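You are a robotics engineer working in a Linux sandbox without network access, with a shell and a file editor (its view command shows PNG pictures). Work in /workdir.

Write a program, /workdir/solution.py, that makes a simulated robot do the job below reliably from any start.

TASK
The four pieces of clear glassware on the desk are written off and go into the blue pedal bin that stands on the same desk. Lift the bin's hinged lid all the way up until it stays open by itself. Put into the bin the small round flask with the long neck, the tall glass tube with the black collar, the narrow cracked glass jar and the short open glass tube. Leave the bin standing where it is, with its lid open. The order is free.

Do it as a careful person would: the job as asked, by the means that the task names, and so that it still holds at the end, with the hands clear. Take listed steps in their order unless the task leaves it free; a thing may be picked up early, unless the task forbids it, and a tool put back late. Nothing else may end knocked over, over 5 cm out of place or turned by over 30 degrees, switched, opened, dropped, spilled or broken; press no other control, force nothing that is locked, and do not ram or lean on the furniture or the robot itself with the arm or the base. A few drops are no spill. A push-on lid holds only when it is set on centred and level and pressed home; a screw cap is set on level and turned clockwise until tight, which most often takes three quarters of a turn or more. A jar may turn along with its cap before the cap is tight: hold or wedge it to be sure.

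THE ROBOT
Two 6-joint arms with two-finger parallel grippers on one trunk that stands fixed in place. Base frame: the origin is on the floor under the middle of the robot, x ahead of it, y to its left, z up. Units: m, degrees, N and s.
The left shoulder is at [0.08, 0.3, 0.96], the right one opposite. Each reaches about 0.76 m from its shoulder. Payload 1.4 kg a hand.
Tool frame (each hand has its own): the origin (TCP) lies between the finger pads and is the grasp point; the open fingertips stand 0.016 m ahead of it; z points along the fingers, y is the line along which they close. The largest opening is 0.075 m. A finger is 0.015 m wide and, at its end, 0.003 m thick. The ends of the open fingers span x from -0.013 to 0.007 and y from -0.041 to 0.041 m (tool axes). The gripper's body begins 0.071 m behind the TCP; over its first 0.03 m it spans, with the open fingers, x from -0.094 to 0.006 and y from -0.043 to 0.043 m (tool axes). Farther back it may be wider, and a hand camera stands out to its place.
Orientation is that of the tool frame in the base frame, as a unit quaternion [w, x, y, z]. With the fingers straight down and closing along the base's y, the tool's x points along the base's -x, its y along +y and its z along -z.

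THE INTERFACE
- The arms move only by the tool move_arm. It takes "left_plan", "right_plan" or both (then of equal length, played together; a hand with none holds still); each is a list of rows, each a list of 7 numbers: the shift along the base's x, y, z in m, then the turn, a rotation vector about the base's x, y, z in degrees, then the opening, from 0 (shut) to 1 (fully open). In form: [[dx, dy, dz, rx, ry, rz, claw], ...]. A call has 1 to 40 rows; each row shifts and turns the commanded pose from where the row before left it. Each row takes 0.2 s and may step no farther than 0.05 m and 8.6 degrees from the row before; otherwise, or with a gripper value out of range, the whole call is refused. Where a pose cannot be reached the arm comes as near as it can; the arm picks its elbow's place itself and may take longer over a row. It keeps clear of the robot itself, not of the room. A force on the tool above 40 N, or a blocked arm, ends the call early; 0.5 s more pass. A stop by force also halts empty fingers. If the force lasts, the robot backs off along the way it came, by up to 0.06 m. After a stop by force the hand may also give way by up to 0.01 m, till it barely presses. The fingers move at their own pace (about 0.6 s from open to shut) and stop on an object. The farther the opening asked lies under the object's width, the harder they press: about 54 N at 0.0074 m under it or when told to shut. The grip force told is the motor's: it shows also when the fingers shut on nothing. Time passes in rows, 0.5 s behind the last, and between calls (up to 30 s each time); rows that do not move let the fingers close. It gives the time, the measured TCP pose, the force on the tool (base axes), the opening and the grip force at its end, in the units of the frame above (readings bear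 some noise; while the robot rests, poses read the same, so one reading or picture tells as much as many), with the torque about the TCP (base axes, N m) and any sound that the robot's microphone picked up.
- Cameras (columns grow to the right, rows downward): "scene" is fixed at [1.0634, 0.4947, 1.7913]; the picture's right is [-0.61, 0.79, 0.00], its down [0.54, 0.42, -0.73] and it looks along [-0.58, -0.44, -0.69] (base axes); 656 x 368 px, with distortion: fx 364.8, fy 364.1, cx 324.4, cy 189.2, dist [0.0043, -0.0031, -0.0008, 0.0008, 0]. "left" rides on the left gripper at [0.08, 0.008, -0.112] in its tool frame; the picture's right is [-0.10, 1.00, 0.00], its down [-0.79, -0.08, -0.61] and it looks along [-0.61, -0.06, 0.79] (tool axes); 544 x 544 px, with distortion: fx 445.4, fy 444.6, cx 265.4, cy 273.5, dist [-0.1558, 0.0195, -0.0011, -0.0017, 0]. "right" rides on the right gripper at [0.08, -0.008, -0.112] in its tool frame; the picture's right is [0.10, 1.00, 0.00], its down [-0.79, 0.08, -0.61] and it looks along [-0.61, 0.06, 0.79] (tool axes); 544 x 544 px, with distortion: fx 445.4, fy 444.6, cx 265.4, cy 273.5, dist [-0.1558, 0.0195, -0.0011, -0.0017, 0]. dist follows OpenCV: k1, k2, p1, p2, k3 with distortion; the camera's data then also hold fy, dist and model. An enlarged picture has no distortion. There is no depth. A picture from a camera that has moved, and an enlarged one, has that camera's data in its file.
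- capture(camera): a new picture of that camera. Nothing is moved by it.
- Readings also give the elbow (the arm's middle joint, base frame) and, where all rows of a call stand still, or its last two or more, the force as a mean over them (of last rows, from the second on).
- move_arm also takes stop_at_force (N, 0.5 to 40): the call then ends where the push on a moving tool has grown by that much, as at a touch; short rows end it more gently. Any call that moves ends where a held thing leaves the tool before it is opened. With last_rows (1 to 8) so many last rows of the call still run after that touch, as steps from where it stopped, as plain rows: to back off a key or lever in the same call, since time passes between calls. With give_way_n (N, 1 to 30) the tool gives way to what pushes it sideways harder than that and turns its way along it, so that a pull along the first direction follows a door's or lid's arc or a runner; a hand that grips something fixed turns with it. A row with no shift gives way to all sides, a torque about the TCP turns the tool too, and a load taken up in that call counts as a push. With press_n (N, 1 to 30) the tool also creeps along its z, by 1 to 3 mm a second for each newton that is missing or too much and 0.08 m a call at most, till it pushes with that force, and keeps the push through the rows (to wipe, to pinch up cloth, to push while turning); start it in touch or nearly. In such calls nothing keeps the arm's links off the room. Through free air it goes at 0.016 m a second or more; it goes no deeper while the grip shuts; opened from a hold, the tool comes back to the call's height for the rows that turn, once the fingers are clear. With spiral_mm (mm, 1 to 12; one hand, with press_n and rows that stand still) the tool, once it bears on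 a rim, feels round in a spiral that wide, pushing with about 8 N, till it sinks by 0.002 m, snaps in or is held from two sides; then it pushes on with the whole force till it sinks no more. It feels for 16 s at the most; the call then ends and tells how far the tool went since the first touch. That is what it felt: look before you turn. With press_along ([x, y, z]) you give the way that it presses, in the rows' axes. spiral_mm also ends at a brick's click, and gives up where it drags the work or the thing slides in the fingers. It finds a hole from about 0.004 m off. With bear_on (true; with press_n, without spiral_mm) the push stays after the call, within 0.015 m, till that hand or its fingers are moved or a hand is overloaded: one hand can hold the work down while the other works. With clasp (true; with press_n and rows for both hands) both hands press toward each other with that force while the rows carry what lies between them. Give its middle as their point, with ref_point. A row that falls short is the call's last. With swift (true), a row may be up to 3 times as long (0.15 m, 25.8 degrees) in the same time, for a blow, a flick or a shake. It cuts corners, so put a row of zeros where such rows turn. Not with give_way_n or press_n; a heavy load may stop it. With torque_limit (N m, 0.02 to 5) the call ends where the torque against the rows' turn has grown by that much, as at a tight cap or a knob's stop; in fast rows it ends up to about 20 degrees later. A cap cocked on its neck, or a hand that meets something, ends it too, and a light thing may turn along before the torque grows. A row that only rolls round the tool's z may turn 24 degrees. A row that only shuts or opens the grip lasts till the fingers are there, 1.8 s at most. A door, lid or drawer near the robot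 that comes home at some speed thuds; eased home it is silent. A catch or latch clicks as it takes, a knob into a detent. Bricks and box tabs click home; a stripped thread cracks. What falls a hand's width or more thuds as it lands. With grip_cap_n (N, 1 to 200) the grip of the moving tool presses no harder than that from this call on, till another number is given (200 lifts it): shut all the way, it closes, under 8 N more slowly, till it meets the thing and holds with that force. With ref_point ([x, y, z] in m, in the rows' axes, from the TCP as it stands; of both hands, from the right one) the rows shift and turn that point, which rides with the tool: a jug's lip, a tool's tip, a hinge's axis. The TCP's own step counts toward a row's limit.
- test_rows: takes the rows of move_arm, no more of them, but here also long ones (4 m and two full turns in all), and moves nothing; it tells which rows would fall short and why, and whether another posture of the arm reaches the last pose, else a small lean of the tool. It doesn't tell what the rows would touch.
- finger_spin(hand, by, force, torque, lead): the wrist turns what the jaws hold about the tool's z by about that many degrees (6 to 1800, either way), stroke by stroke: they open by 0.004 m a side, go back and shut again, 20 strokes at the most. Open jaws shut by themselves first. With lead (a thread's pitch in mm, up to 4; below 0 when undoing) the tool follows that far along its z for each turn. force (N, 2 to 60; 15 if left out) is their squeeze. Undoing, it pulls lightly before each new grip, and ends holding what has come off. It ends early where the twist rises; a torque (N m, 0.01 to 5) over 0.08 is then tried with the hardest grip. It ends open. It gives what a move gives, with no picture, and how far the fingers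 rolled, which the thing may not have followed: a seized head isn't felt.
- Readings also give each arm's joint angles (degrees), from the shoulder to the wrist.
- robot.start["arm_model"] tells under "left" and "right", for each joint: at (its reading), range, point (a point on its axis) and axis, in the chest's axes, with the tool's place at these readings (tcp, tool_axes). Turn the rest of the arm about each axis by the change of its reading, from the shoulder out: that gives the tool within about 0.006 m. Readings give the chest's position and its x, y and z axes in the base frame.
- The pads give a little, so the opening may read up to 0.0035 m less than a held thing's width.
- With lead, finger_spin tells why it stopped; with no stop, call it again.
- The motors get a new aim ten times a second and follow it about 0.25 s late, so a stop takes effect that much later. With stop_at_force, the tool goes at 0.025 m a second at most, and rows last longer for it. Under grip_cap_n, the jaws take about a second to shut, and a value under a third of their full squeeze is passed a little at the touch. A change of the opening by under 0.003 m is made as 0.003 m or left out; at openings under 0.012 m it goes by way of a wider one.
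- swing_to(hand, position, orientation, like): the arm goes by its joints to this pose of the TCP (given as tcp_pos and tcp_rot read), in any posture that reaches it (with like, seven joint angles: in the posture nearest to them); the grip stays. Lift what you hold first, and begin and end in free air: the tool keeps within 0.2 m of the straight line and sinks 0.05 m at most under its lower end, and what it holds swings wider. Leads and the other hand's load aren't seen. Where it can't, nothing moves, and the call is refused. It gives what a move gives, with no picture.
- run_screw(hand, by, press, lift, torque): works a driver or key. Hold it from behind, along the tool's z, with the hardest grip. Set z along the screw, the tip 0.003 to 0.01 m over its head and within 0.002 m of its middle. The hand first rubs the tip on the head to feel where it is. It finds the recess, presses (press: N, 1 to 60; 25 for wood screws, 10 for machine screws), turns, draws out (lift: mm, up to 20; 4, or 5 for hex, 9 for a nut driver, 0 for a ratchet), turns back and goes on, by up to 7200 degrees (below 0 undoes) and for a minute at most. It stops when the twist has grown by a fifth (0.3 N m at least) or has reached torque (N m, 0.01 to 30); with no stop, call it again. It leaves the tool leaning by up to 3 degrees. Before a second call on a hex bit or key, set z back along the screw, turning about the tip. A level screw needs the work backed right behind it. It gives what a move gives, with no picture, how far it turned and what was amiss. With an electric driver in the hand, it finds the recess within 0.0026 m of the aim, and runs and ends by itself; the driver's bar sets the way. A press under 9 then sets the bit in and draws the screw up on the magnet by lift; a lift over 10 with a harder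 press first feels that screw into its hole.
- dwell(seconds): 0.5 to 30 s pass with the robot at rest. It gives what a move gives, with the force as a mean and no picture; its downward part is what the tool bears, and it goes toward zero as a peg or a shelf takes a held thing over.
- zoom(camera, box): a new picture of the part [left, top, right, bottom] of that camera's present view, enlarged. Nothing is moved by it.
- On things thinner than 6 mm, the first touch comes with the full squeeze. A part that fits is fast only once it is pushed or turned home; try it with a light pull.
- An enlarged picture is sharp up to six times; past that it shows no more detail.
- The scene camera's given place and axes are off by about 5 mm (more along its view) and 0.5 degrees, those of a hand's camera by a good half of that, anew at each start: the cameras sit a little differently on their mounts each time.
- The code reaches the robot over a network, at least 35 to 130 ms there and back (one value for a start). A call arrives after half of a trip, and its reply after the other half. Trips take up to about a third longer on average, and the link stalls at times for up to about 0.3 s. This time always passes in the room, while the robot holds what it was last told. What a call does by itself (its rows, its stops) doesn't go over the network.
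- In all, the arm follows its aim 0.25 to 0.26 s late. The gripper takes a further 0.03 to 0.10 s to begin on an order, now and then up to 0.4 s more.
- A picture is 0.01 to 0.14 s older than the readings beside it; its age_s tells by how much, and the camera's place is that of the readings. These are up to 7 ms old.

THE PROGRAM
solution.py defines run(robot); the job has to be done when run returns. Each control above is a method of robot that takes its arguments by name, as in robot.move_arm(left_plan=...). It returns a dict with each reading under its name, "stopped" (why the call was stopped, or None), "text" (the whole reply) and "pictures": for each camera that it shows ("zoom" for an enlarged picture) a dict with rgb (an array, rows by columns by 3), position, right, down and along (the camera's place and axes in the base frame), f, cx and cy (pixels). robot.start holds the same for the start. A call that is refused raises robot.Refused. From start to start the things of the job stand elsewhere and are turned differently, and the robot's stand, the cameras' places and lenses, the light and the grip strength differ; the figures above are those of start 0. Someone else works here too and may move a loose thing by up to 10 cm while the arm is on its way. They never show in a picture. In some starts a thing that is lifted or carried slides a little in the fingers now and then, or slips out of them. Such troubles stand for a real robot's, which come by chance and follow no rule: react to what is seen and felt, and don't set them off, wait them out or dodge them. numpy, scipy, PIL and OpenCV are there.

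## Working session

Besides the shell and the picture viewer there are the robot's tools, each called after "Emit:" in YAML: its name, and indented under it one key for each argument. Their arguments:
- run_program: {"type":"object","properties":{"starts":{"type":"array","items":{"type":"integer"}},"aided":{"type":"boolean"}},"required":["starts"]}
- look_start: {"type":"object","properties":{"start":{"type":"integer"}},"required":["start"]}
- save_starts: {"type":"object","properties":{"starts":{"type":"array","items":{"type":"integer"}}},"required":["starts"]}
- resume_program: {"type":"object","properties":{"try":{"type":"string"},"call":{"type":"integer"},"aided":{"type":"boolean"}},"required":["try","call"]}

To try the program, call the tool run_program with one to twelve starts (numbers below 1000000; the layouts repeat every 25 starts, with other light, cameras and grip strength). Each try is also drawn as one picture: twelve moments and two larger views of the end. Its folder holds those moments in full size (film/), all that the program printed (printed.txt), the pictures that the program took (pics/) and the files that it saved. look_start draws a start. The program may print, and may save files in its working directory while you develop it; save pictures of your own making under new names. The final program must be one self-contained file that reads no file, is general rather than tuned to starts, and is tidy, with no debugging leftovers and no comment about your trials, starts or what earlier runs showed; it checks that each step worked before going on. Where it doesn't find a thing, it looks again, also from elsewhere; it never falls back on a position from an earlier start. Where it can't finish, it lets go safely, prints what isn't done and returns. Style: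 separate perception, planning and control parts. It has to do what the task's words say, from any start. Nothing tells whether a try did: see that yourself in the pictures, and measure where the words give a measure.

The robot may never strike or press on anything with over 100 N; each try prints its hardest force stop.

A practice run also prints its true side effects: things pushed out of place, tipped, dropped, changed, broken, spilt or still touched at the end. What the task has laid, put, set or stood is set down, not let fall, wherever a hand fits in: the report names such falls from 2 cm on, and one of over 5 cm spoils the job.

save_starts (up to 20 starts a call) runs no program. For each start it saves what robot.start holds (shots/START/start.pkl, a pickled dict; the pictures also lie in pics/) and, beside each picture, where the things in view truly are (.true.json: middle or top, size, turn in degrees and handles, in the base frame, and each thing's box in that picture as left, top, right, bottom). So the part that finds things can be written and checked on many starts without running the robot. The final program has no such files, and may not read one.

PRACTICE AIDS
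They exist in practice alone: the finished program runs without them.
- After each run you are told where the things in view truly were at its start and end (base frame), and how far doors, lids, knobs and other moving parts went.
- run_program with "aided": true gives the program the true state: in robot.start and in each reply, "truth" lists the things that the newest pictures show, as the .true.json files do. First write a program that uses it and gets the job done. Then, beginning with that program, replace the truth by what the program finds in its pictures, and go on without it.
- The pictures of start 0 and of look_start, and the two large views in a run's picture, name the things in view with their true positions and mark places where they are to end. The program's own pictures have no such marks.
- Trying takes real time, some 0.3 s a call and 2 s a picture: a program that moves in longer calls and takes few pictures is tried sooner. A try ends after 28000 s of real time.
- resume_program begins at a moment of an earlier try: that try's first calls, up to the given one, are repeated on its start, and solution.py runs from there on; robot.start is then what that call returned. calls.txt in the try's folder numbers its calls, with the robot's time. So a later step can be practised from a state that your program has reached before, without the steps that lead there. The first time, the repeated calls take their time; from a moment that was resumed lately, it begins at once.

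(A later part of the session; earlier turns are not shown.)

```bash
cd /workdir && sed -n 1,400p dev/p2.py
```

```text
# ----------------------------------------------------------------------------
# Planning: kinematics and collision model
# ----------------------------------------------------------------------------

UPPER_ARM, FOREARM, WRIST_LINK = 0.264, 0.2523, 0.074
SHOULDER_OFFSET = 0.02
ELBOW_BEND = 13.8
WRIST_TO_TCP = np.array([0.044, 0.0, 0.1663])
FINGERTIP = np.array([-0.002, 0.0, 0.008])
# Working ranges, kept inside the joints' ends and away from singular postures.
JOINT_LOW = np.array([-85.0, -60.0, 19.0, -84.0, -75.0, -115.0])
JOINT_HIGH = np.array([85.0, 100.0, 160.0, 84.0, 75.0, 115.0])
PARKED = np.array([0.0, -28.0, 118.0, 55.0, 0.0, 0.0])

# Balls (x, y, z, radius) along the edges of each part, in that part's frame.
# A finger's y counts from its pad.
FINGER_BALLS = np.array(
    [(0.001, -0.001, 0.011, 0.005), (-0.006, -0.001, 0.010, 0.005),
     (0.001, 0.001, -0.008, 0.005), (-0.018, 0.001, -0.011, 0.005),
     (0.001, 0.006, -0.027, 0.005), (-0.036, 0.007, -0.031, 0.005),
     (0.000, 0.014, -0.046, 0.006), (-0.058, 0.014, -0.049, 0.006)]
    + [(x, 0.021, -0.064, 0.006) for x in (0.0, -0.029, -0.059, -0.088)])
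PALM_BALLS = np.array(
    [(x, y, -0.086, 0.012) for x in (-0.004, -0.031, -0.057, -0.084) for y in (-0.033, 0.033)]
    + [(-0.004, 0.0, -0.086, 0.012), (-0.084, 0.0, -0.086, 0.012), (-0.082, 0.0, -0.112, 0.014)]
    + [(-0.044, 0.0, z, 0.03) for z in (-0.115, -0.135, -0.155, -0.175)]
    + [(x, 0.0, -0.124 + x / 14, 0.008) for x in (0.005, 0.025, 0.045, 0.063)]
    + [(0.085, 0.0, -0.118, 0.017)])
WRIST_BALLS = np.array([(0, 0, 0, 0.034), (0, 0, 0.02, 0.026), (0, 0, 0.04, 0.025),
                        (-0.062, 0, 0.074, 0.038)])
FOREARM_BALLS = np.array([(-0.05 * (1 - z / FOREARM), 0, z, min(0.038, 0.082 - z / 5))
                          for z in (0.04, 0.09, 0.13, 0.16, 0.185, 0.205, 0.22, 0.235)]
                         + [(0, 0, 0, 0.045)])
TIP_BALLS = 8               # the first balls of a hand: the ends of both fingers


def other_hand(hand):
    return HANDS[1 - HANDS.index(hand)]


def arm_base(hand):
    return np.array([0.06, 0.3 if hand == "left" else -0.3, 0.96])


def attitude(yaw, pitch, roll=0.0):
    """Tool axes: fingers towards `yaw`, `pitch` below level, rolled about themselves."""
    return turn_about(2, yaw) @ turn_about(1, 90.0 + np.asarray(pitch)) @ turn_about(2, roll)


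def bearing(hand, point):
    offset = point - arm_base(hand)
    return np.degrees(np.arctan2(offset[..., 1], offset[..., 0]))


def link_frames(hand, q):
    """Origins and axes of the upper arm, forearm, wrist link and tool."""
    swing = turn_about(2, q[..., 0])
    upper = swing @ turn_about(1, q[..., 1])
    fore = swing @ turn_about(1, q[..., 1] + q[..., 2] - ELBOW_BEND)
    link = swing @ turn_about(1, q[..., 1] + q[..., 2] + q[..., 3])
    tool = link @ turn_about(0, q[..., 4]) @ turn_about(2, q[..., 5])
    shoulder = arm_base(hand) + SHOULDER_OFFSET * swing[..., 0]
    elbow = shoulder + UPPER_ARM * upper[..., 2]
    wrist = elbow + FOREARM * fore[..., 2]
    tcp = wrist + WRIST_LINK * link[..., 2] + tool @ WRIST_TO_TCP
    return (shoulder, upper), (elbow, fore), (wrist, link), (tcp, tool)


def tool_pose(hand, q):
    return link_frames(hand, q)[-1]


def joints_for(hand, tcp, axes):
    """Joint angles for tool poses; a pose too far away gives an elbow beyond its range."""
    centre = tcp - axes @ WRIST_TO_TCP - arm_base(hand)
    swing = np.degrees(np.arctan2(centre[..., 1], centre[..., 0]))
    rest = turn_about(2, -swing) @ axes
    lean = np.arctan2(rest[..., 0, 2], rest[..., 2, 2]) % (2 * np.pi)
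    side = np.arcsin(np.clip(-rest[..., 1, 2], -1, 1))
    roll = np.arctan2(rest[..., 1, 0], rest[..., 1, 1])
    out = np.hypot(centre[..., 0], centre[..., 1]) - SHOULDER_OFFSET - WRIST_LINK * np.sin(lean)
    up = centre[..., 2] - WRIST_LINK * np.cos(lean)
    cosine = (out ** 2 + up ** 2 - UPPER_ARM ** 2 - FOREARM ** 2) / (2 * UPPER_ARM * FOREARM)
    bend = np.arccos(np.clip(cosine, -1, 1)) - np.maximum(cosine - 1, 0)
    shoulder = np.arctan2(out, up) - np.arctan2(FOREARM * np.sin(bend),
                                                UPPER_ARM + FOREARM * np.cos(bend))
    elbow = bend + np.radians(ELBOW_BEND)
    return stack(swing, *np.degrees(np.broadcast_arrays(
        shoulder, elbow, lean - shoulder - elbow, side, roll)))


def overreach(q, spare=0.0):
    """Degrees by which postures lie outside the working ranges less `spare`."""
    return np.maximum(np.maximum(JOINT_LOW + spare - q, q - JOINT_HIGH + spare), 0).sum(-1)


@dataclass(frozen=True, eq=False)
class Body:
    """An arm with its finger opening and the piece that it holds (in the tool frame)."""
    hand: str
    opening: float = MAX_OPENING
    load: Piece = None

    def tool_balls(self):
        fingers = np.repeat(FINGER_BALLS, 2, axis=0)
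        fingers[:, 1] = (fingers[:, 1] + self.opening / 2) * np.resize([1, -1], len(fingers))
        parts = [fingers, PALM_BALLS]
        if self.load is not None:
            parts.append(np.column_stack(self.load.spheres()))
        return np.vstack(parts)

    def balls(self, q):
        """Centres (..., n, 3) and radii (n) of the balls that cover it; the tool's come first."""
        _, elbow, wrist, tool = link_frames(self.hand, q)
        groups = (tool, self.tool_balls()), (wrist, WRIST_BALLS), (elbow, FOREARM_BALLS)
        centres = [origin[..., None, :] + balls[:, :3] @ np.swapaxes(axes, -1, -2)
                   for (origin, axes), balls in groups]
        return np.concatenate(centres, -2), np.concatenate([b[:, 3] for _, b in groups])


def corner_gap(*excesses):
    """Signed distance to a convex solid, from the distances beyond each of its faces."""
    outside = np.sqrt(sum(np.maximum(e, 0) ** 2 for e in excesses))
    return outside + np.minimum(np.maximum.reduce(np.broadcast_arrays(*excesses)), 0)


def box_gap(points, low, high):
    return corner_gap(*(np.maximum(low[i] - points[..., i], points[..., i] - high[i])
                        for i in range(3)))


def rod_gap(points, start, end, radius):
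    line = end - start
    offset = points - start
    share = np.clip(np.einsum("...i,...i", offset, line) / norm(line) ** 2, 0, 1)
    return norm(offset - share[..., None] * line) - radius


def piece_gap(points, piece):
    offset = points - piece.foot
    height = offset @ piece.axis
    out = np.sqrt(np.maximum(norm(offset) ** 2 - height ** 2, 0))
    length = piece.kind.length
    gap = corner_gap(out - piece.kind.radius(length), np.abs(height - length / 2) - length / 2)
    belly, radius = max(piece.kind.profile, key=lambda ring: ring[1])
    return np.minimum(gap, np.hypot(out, height - belly) - radius - 0.002) if belly else gap


def bin_gap(points, bin_):
    """Distance to the bin's wall, hinge and pedal."""
    local = bin_.to_local(points)
    out = np.hypot(local[..., 0], local[..., 1])
    wall = corner_gap(np.maximum(out - BIN_RADIUS, MOUTH_RADIUS - out), local[..., 2] - BIN_HEIGHT)
    hinge = box_gap(local, (-0.045, 0.112, 0.31), (0.045, 0.135, 0.365))
    pedal = box_gap(local, (-0.043, -0.178, 0.0), (0.043, -0.12, 0.048))
    return np.minimum(wall, np.minimum(hinge, pedal))


def lid_gap(points, bin_, angle):
    """Distance to the lid with its tab; `angle` broadcasts against the points."""
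    x, y, z = np.moveaxis(bin_.to_local(points) - HINGE, -1, 0)
    sine, cosine = np.sin(np.radians(angle)), np.cos(np.radians(angle))
    along, above = z * sine - y * cosine, z * cosine + y * sine
    out = np.hypot(x, along - LID_RADIUS)
    disc = corner_gap(out - LID_RADIUS, np.abs(above - 0.006) - 0.009)
    dome = corner_gap(out - 0.1, np.abs(above - 0.018) - 0.018)
    tab = corner_gap(np.abs(x) - 0.04, np.abs(along - TAB_END + 0.02) - 0.02,
                     np.abs(above - 0.003) - 0.005)
    return np.minimum(disc, np.minimum(dome, tab))


@dataclass(frozen=True, eq=False)
class World:
    """What an arm has to keep clear of."""
    bin: Bin
    pieces: tuple
    idle_arm: tuple         # (start, end, radius) rods
    unseen: float = 0.0     # height of what may stand anywhere on the desk

    @property
    def desk(self):
        return self.bin.foot[2]

    def without(self, kind):
        return replace(self, pieces=tuple(p for p in self.pieces if p.kind is not kind))

    def desk_gap(self, points):
        return corner_gap(0.42 - points[..., 0], points[..., 2] - self.desk - self.unseen)

    def fixed_gap(self, points):
        """Distance to the robot's trunk, its idle arm and the bounds of the workplace."""
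        x, y, z = np.moveaxis(points, -1, 0)
        sides = [0.0] + [piece.middle[1] for piece in self.pieces]
        gaps = [corner_gap(x - 0.14, z - 0.895), np.hypot(x, y) - 0.035, 0.89 - x,
                max(0.5, max(sides) + 0.25) - y, y - min(-0.7, min(sides) - 0.25)]
        return np.minimum.reduce(gaps + [rod_gap(points, *rod) for rod in self.idle_arm])

    def things_gap(self, points):
        return np.minimum.reduce([bin_gap(points, self.bin), self.fixed_gap(points)]
                                 + [piece_gap(points, piece) for piece in self.pieces])

    def gap(self, points):
        return np.minimum.reduce([self.things_gap(points), self.desk_gap(points),
                                  lid_gap(points, self.bin, self.bin.lid)])


def arm_rods(body, q):
    """Coarse rods (start, end, radius) round an arm, without its load."""
    (shoulder, _), (elbow, fore), (wrist, link), (tcp, axes) = link_frames(body.hand, q)
    rods = [(shoulder, elbow, 0.055), (elbow + fore @ [-0.04, 0.0, 0.0], wrist, 0.055),
            (wrist, wrist + link @ [-0.05, 0.0, 0.074], 0.045)]
    for start, end, radius in (((0.0, 0.0, 0.0), (-0.035, 0.0, -0.055), body.opening / 2 + 0.014),
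                               ((-0.07, 0.0, -0.085), (-0.018, 0.0, -0.085), 0.048),
                               ((-0.044, 0.0, -0.11), (-0.044, 0.0, -0.19), 0.04),
                               ((0.0, 0.0, -0.124), (0.085, 0.0, -0.118), 0.02)):
        rods.append((tcp + axes @ start, tcp + axes @ end, radius))
    return tuple(rods)


def self_gap(body, q, centres, radii):
    """Distance from the tool and its load to the arm's own foot and upper arm."""
    (shoulder, _), (elbow, _), _, _ = link_frames(body.hand, q)
    count = len(body.tool_balls())
    gaps = rod_gap(centres[..., :count, :], shoulder[..., None, :], elbow[..., None, :], 0.045)
    return (gaps - radii[:count]).min(-1)


def clearance(world, body, q):
    centres, radii = body.balls(q)
    return np.minimum((world.gap(centres) - radii).min(-1), self_gap(body, q, centres, radii))


def lack(value, wanted):
    """Squared shortfall, in centimetres."""
    return (100 * np.maximum(wanted - value, 0)) ** 2


# ----------------------------------------------------------------------------
# Planning: free moves, views and the lid's arc
# ----------------------------------------------------------------------------

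ROOMY, TIGHT = 0.05, 0.02   # wanted and least clearance of a free move
CAMERA_PLACE = np.array([0.08, 0.0, -0.112])
CAMERA_DIP = 20.0           # from the fingers to the clear part of the picture


def plan_path(world, body, start, goal):
    """A smooth joint path that keeps clear, and keeps a load over the desk where it can."""
    ends = clearance(world, body, np.array([start, goal]))
    least = min(TIGHT, ends.min() - 0.004)
    allowed = overreach(np.array([start, goal])).max() + 2.0

    def paths(bends, count):
        t = np.linspace(0, 1, count)[:, None]
        waves = np.sin(np.pi * t * [1, 2, 3])
        return start + t * (goal - start) + waves @ bends.reshape(-1, 3, 6)

    def cost(bends):
        q = paths(bends, 22)
        tcp, axes = tool_pose(body.hand, q)
        steps = norm(np.diff(tcp, axis=1)) + 0.002 * norm(np.diff(q, axis=1))
        from_start = np.pad(np.cumsum(steps, axis=1), ((0, 0), (1, 0)))
        wanted = np.minimum(ROOMY, np.minimum(ends[0] + 0.3 * from_start,
                                              ends[1] + 0.3 * (from_start[:, -1:] - from_start)))
        trouble = lack(clearance(world, body, q), wanted) + 0.3 * overreach(q) ** 2
        if body.load is not None:
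            load_x = (tcp + axes @ body.load.middle)[..., 0]
            trouble += 0.03 * lack(load_x, min(load_x[0, 0], load_x[0, -1]))
        return 60 * (steps ** 2).sum(1) + 2 * trouble.mean(1) + trouble.max(1)

    found = []
    for scale in (0.5, 1.0, 1.5):
        spread = scale * np.outer([1.0, 0.4, 0.2], [15, 20, 25, 25, 15, 10]).ravel()
        bends, value = minimise(cost, np.zeros(18), spread, size=72, rounds=16, first=200)
        path = paths(bends, 120)[0]
        gap = clearance(world, body, path).min()
        if gap >= least and overreach(path).max() <= allowed:
            found.append((value, path))
            if gap >= min(0.8 * ROOMY, ends.min() - 0.004):
                break
    if not found:
        raise Failed(f"no clear path for the {body.hand} arm")
    return min(found, key=lambda pair: pair[0])[1]


def plan_view(world, body, target, distance, yaw, dip, roll=0.0):
    """A posture whose hand camera has `target` in clear view, from about this direction."""
    def postures(p):
        sight = attitude(p[:, 0], p[:, 1], p[:, 3])
        axes = sight @ turn_about(1, CAMERA_DIP)
        camera = target - p[:, 2:3] * sight[..., 2]
        return joints_for(body.hand, camera - axes @ CAMERA_PLACE, axes), camera

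    def cost(p):
        q, camera = postures(p)
        line = np.linspace(camera, target, 9, axis=1)[:, :6]
        hidden = np.minimum(bin_gap(line, world.bin), lid_gap(line, world.bin, world.bin.lid))
        return (lack(clearance(world, body, q), ROOMY + 0.015) + overreach(q, 8) ** 2
                + lack(hidden.min(1), 0.03) + (np.square((p - wish) / tolerance)).sum(1))

    wish, tolerance = np.array([yaw, dip, distance, roll]), np.array([20, 12, 0.04, 15])
    best, _ = minimise(cost, wish, tolerance, first=400)
    q = postures(best[None])[0][0]
    if overreach(q) > 0 or clearance(world, body, q) < 0.035:
        raise Failed(f"no place from which the {body.hand} hand can look")
    return q


def plan_peek(world, body):
    """A posture whose hand camera stands over the open bin and looks at its floor."""
    def cost(q):
        tcp, axes = tool_pose(body.hand, q)
        line = world.bin.floor - tcp - axes @ CAMERA_PLACE
        sight = apply(np.swapaxes(axes @ turn_about(1, -CAMERA_DIP - 2), -1, -2), unit(line))
        return (lack(clearance(world, body, q), 0.04) + overreach(q, 3) ** 2
                + lack(MOUTH_RADIUS - norm(line[:, :2]), 0.03) / 2 + lack(line[:, 2], -0.5)
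                + np.square((sight - UP) / [0.05, 0.16, 0.1]).sum(1))

    seeds = [[bearing(body.hand, world.bin.foot), 35, 45, 70, 0, roll] for roll in (-100, 100)]
    q, _ = min((minimise(cost, seed, [5, 8, 10, 8, 15, 10], first=400) for seed in seeds),
               key=lambda pair: pair[1])
    if overreach(q) > 0 or clearance(world, body, q) < 0.022:
        raise Failed(f"the {body.hand} camera does not get over the bin")
    return q


@dataclass(frozen=True, eq=False)
class LidStroke:
    """Shut fingertips go under the lid's tab and push the lid round its hinge."""
    hand: str
    shape: np.ndarray       # yaw, pitch and roll at the start, halfway and the end; last contact
    cost: float = 0.0

    def pose(self, bin_, angle):
        tcp, axes = stroke_poses(self.shape[None], bin_, np.atleast_1d(angle).astype(float))
        return (tcp[0], axes[0]) if np.ndim(angle) else (tcp[0, 0], axes[0, 0])

    def ready_pose(self, bin_, away):
        tcp, axes = ready_poses(self.shape[None], bin_, away)
        return tcp[0], axes[0]


def stroke_poses(shapes, bin_, angles):
    t = np.clip(angles / LID_STOP, 0, 1)[:, None]
    blend = np.hstack([(1 - t) * (1 - 2 * t), 4 * t * (1 - t), t * (2 * t - 1)])
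    yaw, pitch, roll = np.moveaxis(blend @ shapes[:, :9].reshape(-1, 3, 3), -1, 0)
    axes = attitude(yaw + bin_.heading, pitch, roll)
    along = np.interp(angles, [5, 20], [2 * BIN_RADIUS + 0.004, 2 * BIN_RADIUS - 0.012])
    slide = np.interp(angles, [25, 85], [0.0, 1.0])
    contact = stack(slide * shapes[:, 9:10], -(along + slide * (shapes[:, 10:11] - along)), -0.008)
    return bin_.to_base(lid_to_bin(contact, angles)) - axes @ FINGERTIP, axes


def ready_poses(shapes, bin_, away):
    """Below the tab and `away` from the bin's wall."""
    tcp, axes = stroke_poses(shapes, bin_, np.zeros(1))
    return tcp[:, 0] + bin_.to_base(np.array([0.0, -away, -0.025])) - bin_.foot, axes[:, 0]


def plan_lid_stroke(world, hand):
    bin_, body = world.bin, Body(hand, 0.0)
    angles = np.array([0, 0, 0, 12, 25, 40, 55, 70, 82, LID_STOP + 2.0])
    wish = np.array([35, -5, 90, 35, -15, 45, 45, -20, 0, -0.01, 0.235])
    tolerance = np.array([20, 12, 15, 25, 20, 30, 25, 20, 30, 0.04, 0.04])

    def measures(shapes):
        tcp, axes = stroke_poses(shapes, bin_, angles)
        tcp[:, 0], tcp[:, 1] = (ready_poses(shapes, bin_, away)[0] for away in (0.06, 0.0))
        q = joints_for(hand, tcp, axes)
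        centres, radii = body.balls(q)
        lid = lid_gap(centres, bin_, angles[:, None]) - radii
        rest = np.minimum(world.things_gap(centres), world.desk_gap(centres)) - radii
        gaps = np.minimum(lid, rest)
        fingers = gaps[..., TIP_BALLS:2 * len(FINGER_BALLS)].min((1, 2))
        palm = np.minimum(gaps[..., 2 * len(FINGER_BALLS):].min(2),
                          self_gap(body, q, centres, radii)).min(1)
        return q, fingers, palm

    def cost(shapes):
        q, fingers, palm = measures(shapes)
        on_lid = LID_RADIUS - np.hypot(shapes[:, 9], shapes[:, 10] - LID_RADIUS)
        return (2 * lack(fingers, 0.012) + lack(palm, 0.04) + 4 * lack(on_lid, 0.018)
                + overreach(q, 10).max(1) ** 2 / 10 + np.square((shapes - wish) / tolerance).sum(1))

    best, value = minimise(cost, wish, tolerance, size=120, rounds=25, first=600)
    q, fingers, palm = measures(best[None])
    if overreach(q).max() > 0 or fingers[0] < -0.007 or palm[0] < 0.015:
        return None
    return LidStroke(hand, best, value)


# ----------------------------------------------------------------------------
# Planning: grasps, the way down into the bin, and the routes that join them
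# ----------------------------------------------------------------------------

PAD = np.array([-0.002, 0.0, 0.007])        # middle of the fingertips' pads
STAND_OFF = 0.06
LIFT = 0.035
WANTED_GAP = 0.01           # between the arm and the bin on the way down
FLARE = 0.6                 # of the funnel over the bin's mouth
```

```bash
cd /workdir && sed -n 400,730p dev/p2.py
```

```text
FLARE = 0.6                 # of the funnel over the bin's mouth
SHORT_FALL = 0.036          # a load that stays higher than this is put on what lies in the bin
BED_HEIGHT = 0.03           # of a tube that lies there
STANDING_HEIGHT = 0.19      # what stands there ends below this


@dataclass(frozen=True)
class Hold:
    """How a piece sits between the fingertips."""
    slant: float            # of its free end from the fingers' direction, towards the camera
    overhang: float = 0.007     # of its held end beyond the pads' middle
    by_foot: bool = False

    def load(self, kind):
        free = turn_about(1, self.slant)[:, 2]
        end = PAD - self.overhang * free
        return Piece(kind, end, free) if self.by_foot else Piece(kind, end + kind.length * free, -free)

    def body(self, hand, kind):
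        height = self.overhang if self.by_foot else kind.length - self.overhang
        return Body(hand, 2 * kind.radius(height), self.load(kind))


def overhang_of(load):
    """How far a piece in the tool frame reaches beyond the pads' middle with its held end."""
    height = (PAD - load.foot) @ load.axis
    return min(height, load.kind.length - height)


def frame_round(axis):
    """Axes whose z is `axis`."""
    across = unit(np.cross([0.3, 0.9, 0.3], axis))
    return np.stack([across, np.cross(axis, across), axis], -1)


def grasp_pose(load, middle, axis, spin):
    """Tool poses, spun about a piece with this middle and axis, that hold it as `load`."""
    axes = frame_round(axis) @ turn_about(2, spin) @ frame_round(load.axis).T
    return middle - axes @ load.middle, axes


def held(piece, tcp, axes):
    """The piece in the frame of a tool at this pose."""
    return piece.moved(-axes.T @ tcp, axes.T)


@dataclass(frozen=True, eq=False)
class Grasp:
    hand: str
    hold: Hold
    axes: np.ndarray
    cost: float

    def pose(self, piece, back=0.0):
        """The tool's pose for the piece as last seen, drawn `back` along the fingers."""
        load = self.hold.load(piece.kind)
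        axes = Rotation.from_rotvec(np.cross(self.axes @ load.axis, piece.axis)).as_matrix() @ self.axes
        return piece.middle - axes @ load.middle - back * axes[:, 2], axes


def best_approach(world, hand, piece, load):
    """Axes and cost of the best tool pose round a piece that sits as `load`; None if there is none."""
    others, body = world.without(piece.kind), Body(hand)
    tcp, axes = grasp_pose(load, piece.middle, piece.axis, np.arange(0, 360, 4))
    way = [tcp - share * STAND_OFF * axes[..., 2] for share in (0.0, 0.5, 1.0)] + [tcp + LIFT * UP]
    q = joints_for(hand, np.stack(way, 1), axes[:, None])
    reached = overreach(q, 3).max(1) == 0
    if not reached.any():
        return None
    q, axes = q[reached], axes[reached]
    centres, radii = body.balls(q)
    desk = others.desk_gap(centres) - radii + 0.005
    desk[..., :2 * len(FINGER_BALLS)] += 0.01
    rest = np.minimum(others.things_gap(centres), lid_gap(centres, world.bin, world.bin.lid)) - radii
    own = (piece_gap(centres, piece) - radii)[..., 2 * len(FINGER_BALLS):]
    gaps = np.minimum(np.minimum(desk, rest).min((1, 2)), own.min((1, 2)) + 0.015)
    costs = lack(gaps, 0.04) + overreach(q, 14).max(1) ** 2 / 40 + np.square(q[:, 0, 4:] / 70).sum(1)
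    best = costs.argmin()
    return (axes[best], costs[best]) if gaps[best] > 0.012 else None


def plan_grasp(world, hand, piece, hold):
    """The best way to take a piece off the desk in this hold; None if there is none."""
    approach = best_approach(world, hand, piece, hold.load(piece.kind))
    return approach and Grasp(hand, hold, *approach)


def plan_placing(world, body, spot):
    """The tool pose that stands the load on this spot; None if there is none."""
    approach = best_approach(world, body.hand, spot, body.load)
    return approach and (spot.middle - approach[0] @ body.load.middle, approach[0])


def refine_path(residuals, knots, stiffness, between=4):
    """Damped Gauss-Newton for a smooth joint path whose postures each have their own residuals."""
    count = len(knots)
    marks = np.linspace(0, count - 1, between * (count - 1) + 1)
    blend = np.maximum(1 - np.abs(marks[:, None] - np.arange(count)), 0)
    steps = np.kron(np.diff(np.eye(count), axis=0), np.diag(stiffness))
    smooth = steps.T @ steps

    def total(knots):
        return np.square(residuals(blend @ knots)).sum() + knots.ravel() @ smooth @ knots.ravel()

    damping, cost = 0.05, total(knots)
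    for _ in range(60):
        values = residuals(blend @ knots + np.vstack([np.zeros(6), 0.01 * np.eye(6)])[:, None])
        slopes = np.einsum("mk,imr->kimr", blend, (values[1:] - values[0]) / 0.01).reshape(knots.size, -1)
        normal, gradient = smooth + slopes @ slopes.T, slopes @ values[0].ravel() + smooth @ knots.ravel()
        for _ in range(8):
            trial = knots - np.linalg.solve(normal + damping * np.eye(knots.size), gradient).reshape(-1, 6)
            if (value := total(trial)) < cost:
                break
            damping *= 4
        else:
            break
        knots, cost, gain, damping = trial, value, cost - value, damping / 3
        if gain < 1e-4 * cost:
            break
    return blend @ knots


def funnel_gaps(bin_, body, q):
    """Clearance of each ball of an arm whose tool has to keep within a funnel over the bin's mouth."""
    centres, radii = body.balls(q)
    local = bin_.to_local(centres)
    out, over = np.hypot(local[..., 0], local[..., 1]), local[..., 2] - BIN_HEIGHT
    inside, flare = MOUTH_RADIUS - out, np.maximum(over, 0)
    funnel = np.where(inside > 0, np.hypot(inside, flare), flare + FLARE * inside)
    wall = corner_gap(np.maximum(out - BIN_RADIUS, inside), over)
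    gaps = np.where(np.arange(len(radii)) < len(body.tool_balls()), funnel, wall)
    return np.minimum(gaps, lid_gap(centres, bin_, bin_.lid) - 0.01) - radii


def lowest_point(body, q):
    """The middle of the load's lower end, and the height of its lowest point."""
    tcp, axes = tool_pose(body.hand, q)
    middle, axis, kind = tcp + axes @ body.load.middle, axes @ body.load.axis, body.load.kind
    end = middle - np.sign(axis[..., 2:]) * axis * kind.length / 2
    return end, end[..., 2] - kind.radius(0.0) * np.hypot(axis[..., 0], axis[..., 1])


def hindrances(bin_, body, q):
    """Residuals that grow as an arm nears the bin or its joints' ends."""
    gaps = funnel_gaps(bin_, body, q)
    squeeze = np.logaddexp(0, (WANTED_GAP - gaps) / 0.004) + 2 * np.logaddexp(0, -gaps / 0.0008)
    limits = np.maximum(JOINT_LOW + 1.5 - q, 0) + np.maximum(q - JOINT_HIGH + 1.5, 0)
    return np.concatenate([squeeze, 3 * limits], -1)


def posture_at(bin_, body, level, seed):
    """The posture near `seed` that brings the load's lowest point nearest to this level."""
    def residuals(q):
        miss = (lowest_point(body, q)[1] - level) / 0.005
        return np.concatenate([hindrances(bin_, body, q), miss[..., None], (q - seed) / 25], -1)

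    return refine_path(residuals, np.array([seed], float), np.zeros(6))[0]


def deepest_posture(bin_, body, roll):
    return posture_at(bin_, body, bin_.floor[2], [bearing(body.hand, bin_.foot), 63, 35, 60, 0, roll])


def shortfall(bin_, body, q):
    """The height of the load over the bin's floor."""
    return lowest_point(body, q)[1] - bin_.floor[2]


def fall_cost(fall, gap):
    return 250 * max(fall, 0.0) + lack(-fall, 0.0) + 10 * lack(gap, 0.003)


def nearest(points, places):
    """Level distance from each point to the nearest of these places."""
    return norm(points[..., None, :2] - np.reshape(places, (-1, 2))).min(-1, initial=1.0)


def landing(bin_, body, q, contents, on_bed):
    """How far the load would fall from these postures, and a cost for the site where it lands."""
    site, fall = lowest_point(body, q)[0] - bin_.foot, shortfall(bin_, body, q)
    cost = 6 * lack(nearest(site, contents.blocked), 0.055)
    if on_bed:
        off = np.minimum(nearest(site, contents.bed), 0.03)
        return fall - BED_HEIGHT * np.clip((0.03 - off) / 0.018, 0, 1), cost + np.square(off / 0.005)
    return fall, cost + 2.5 * lack(nearest(site, contents.glass), body.load.kind.radius(0.02) + 0.02)


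def descent_for(bin_, body, roll, contents):
    """A path from over the mouth to the best site that the arm reaches in the bin, and its cost.

    The hand's camera stands out most, so the postures are spaced evenly by its height.
    """
    top, share = bin_.foot[2] + BIN_HEIGHT + 0.035, np.linspace(0, 1, 45)

    def camera_height(q):
        tcp, axes = tool_pose(body.hand, q)
        return (tcp + axes @ CAMERA_PLACE)[..., 2]

    def site_cost(q):
        fall, cost = landing(bin_, body, q, contents, on_bed)
        return np.square(hindrances(bin_, body, q)).sum(1) + np.square(fall / 0.005) + cost

    def residuals(q):
        end, level = lowest_point(body, q)
        plumb = np.clip((bin_.floor[2] + STANDING_HEIGHT - level) / 0.06, 0, 1) / 0.03
        spacing = np.where(share > 0, (camera_height(q) - heights) / 0.006, (level - top) / 0.003)
        return np.concatenate([hindrances(bin_, body, q), spacing[..., None], plumb[..., None] * (end - site)[..., :2],
                               5 * (share[:, None] == 1) * (q - last)], -1)

    first = posture_at(bin_, body, top, [bearing(body.hand, bin_.foot), 25, 40, 65, 0, roll])
    last = deepest_posture(bin_, body, roll)
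    on_bed = bool(contents.bed) and shortfall(bin_, body, last) > SHORT_FALL
    if contents.glass or contents.blocked:
        last, _ = minimise(site_cost, last, [3, 2, 3, 4, 10, 12], size=120, rounds=24, first=1200)
    site = lowest_point(body, last)[0]
    heights = np.interp(share ** 0.8, [0, 1], camera_height(np.array([first, last])))
    path = refine_path(residuals, np.linspace(first, last, 12), [0.4, 0.22, 0.16, 0.2, 0.2, 0.12])
    fall, cost = landing(bin_, body, path[-1], contents, on_bed)
    return path, cost / 2 + fall_cost(fall, funnel_gaps(bin_, body, np.linspace(path[:-1], path[1:], 3)).min())


def descent_rolls(body):
    """Rolls of the wrist from which a way down is sought."""
    return (-110.0, 110.0) if abs(body.load.axis[2]) > 0.8 else (-45.0, 45.0)


def plan_descent(bin_, body, contents):
    return min((descent_for(bin_, body, roll, contents) for roll in descent_rolls(body)),
               key=lambda pair: pair[1])[0]


def holds_for(piece):
    """The holds worth trying, each with a cost for how little of the piece it covers or shows."""
    ends = (False,) if piece.upright or piece.kind is FLASK else (False, True)
    slants = (10.0, 30.0, 45.0, 60.0, 75.0) if piece.upright else (45.0, 60.0, 75.0)
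    return {Hold(slant, overhang, by_foot): cost + (slant > 70) for slant in slants for by_foot in ends
            for overhang, cost in ((0.007, 3.5), (0.018, 1.5), (0.032, 0.0))}


def free_spots(world, piece):
    """Places on the piece's side of the bin where it could stand, each with a cost."""
    foot, others = world.bin.foot, world.without(piece.kind)
    side = np.sign(piece.middle[1] - foot[1])
    for x in (-0.1, -0.08, -0.055, -0.03):
        for y in np.arange(0.2, 0.36, 0.025):
            spot = Piece(piece.kind, foot + [x, side * y, 0.0])
            room = others.things_gap(spot.middle)
            if room > 0.06:
                yield spot, lack(room, 0.1) / 4 + lack(x, -0.06) / 16


@dataclass(frozen=True, eq=False)
class Route:
    kind: Kind
    grasp: Grasp
    cost: float
    spot: Piece = None      # where the piece is first stood, to be taken anew from there


class Router:
    """Chooses the next piece, and the hand and hold that get it deepest into the bin."""
    STAGING_COST = 7.0
    REACH = 0.66            # from an arm's foot to the bin's middle

    def __init__(self):
        self.bin, self.endings = None, {}

    def hands(self):
        spans = {hand: norm((self.bin.foot - arm_base(hand))[:2]) for hand in HANDS}
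        return [hand for hand in HANDS if spans[hand] <= max(self.REACH, min(spans.values()))]

    def ending(self, hand, kind, hold):
        """How far over the floor a piece stays in this hold, and the arm's gap from the bin then."""
        key = hand, kind, hold.slant, hold.overhang
        if key not in self.endings:
            body = hold.body(hand, kind)
            q = deepest_posture(self.bin, body, descent_rolls(body)[0])
            self.endings[key] = shortfall(self.bin, body, q), funnel_gaps(self.bin, body, q).min()
        return self.endings[key]

    def choose(self, worlds):
        """The route to take next; None if no piece is within reach.

        The short pieces go first, to the sites where the hand gets deepest. Where they would stay
        high even so, the tall tube goes first, aslant so that it lies down as a bed for them.
        """
        bin_ = worlds["left"].bin
        if self.bin is None or norm(bin_.foot - self.bin.foot) > 0.015:
            self.bin, self.endings = replace(bin_, lid=LID_STOP), {}
        bedded = min(self.ending(hand, SHORT_TUBE, Hold(slant))[0]
                     for hand in self.hands() for slant in (30.0, 45.0, 60.0)) > SHORT_FALL
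        delays = ({TALL_TUBE: 0, JAR: 30, SHORT_TUBE: 35, FLASK: 60} if bedded
                  else {SHORT_TUBE: 0, JAR: 2, FLASK: 4, TALL_TUBE: 4})
        plans = [self.plan(worlds, piece, aslant=bedded and piece.kind is TALL_TUBE)
                 for piece in worlds["left"].pieces]
        return min(filter(None, plans), key=lambda route: route.cost + delays[route.kind], default=None)

    def plan(self, worlds, piece, aslant):
        """The cheapest route for a piece, its cost counted from that of the best conceivable one."""
        kind, holds = piece.kind, holds_for(piece)
        endings = {(hand, hold): cost + fall_cost(*self.ending(hand, kind, hold)) + 15 * (aslant and hold.slant < 70)
                   for hand in self.hands() for hold, cost in holds.items()}
        endings = {key: cost - min(endings.values()) for key, cost in endings.items()}
        grasps = [plan_grasp(worlds[hand], hand, piece, hold) for hand in HANDS for hold in holds]
        grasps = sorted(filter(None, grasps), key=lambda grasp: grasp.cost + holds[grasp.hold])
        routes = [Route(kind, grasp, grasp.cost + endings[grasp.hand, grasp.hold])
                  for grasp in grasps if (grasp.hand, grasp.hold) in endings]
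        for (hand, hold), ending in sorted(endings.items(), key=lambda item: item[1]):
            if not hold.by_foot and all(ending + self.STAGING_COST < route.cost for route in routes):
                routes += self.staged(worlds, piece, grasps, hand, hold, ending + self.STAGING_COST)
        return min(routes, key=lambda route: route.cost, default=None)

    @staticmethod
    def staged(worlds, piece, grasps, hand, hold, cost):
        """The best route, if any, by a spot from which `hand` can take the piece in this hold."""
        spots = [(spot, extra + regrasp.cost) for spot, extra in free_spots(worlds[hand], piece)
                 if (regrasp := plan_grasp(worlds[hand], hand, spot, hold))]
        for spot, extra in sorted(spots, key=lambda pair: pair[1])[:4]:
            for grasp in grasps:
                put = plan_grasp(worlds[grasp.hand], grasp.hand, spot, grasp.hold)
                if put and not grasp.hold.by_foot:
                    return [Route(piece.kind, grasp, cost + extra + grasp.cost + put.cost, spot)]
        return []
```

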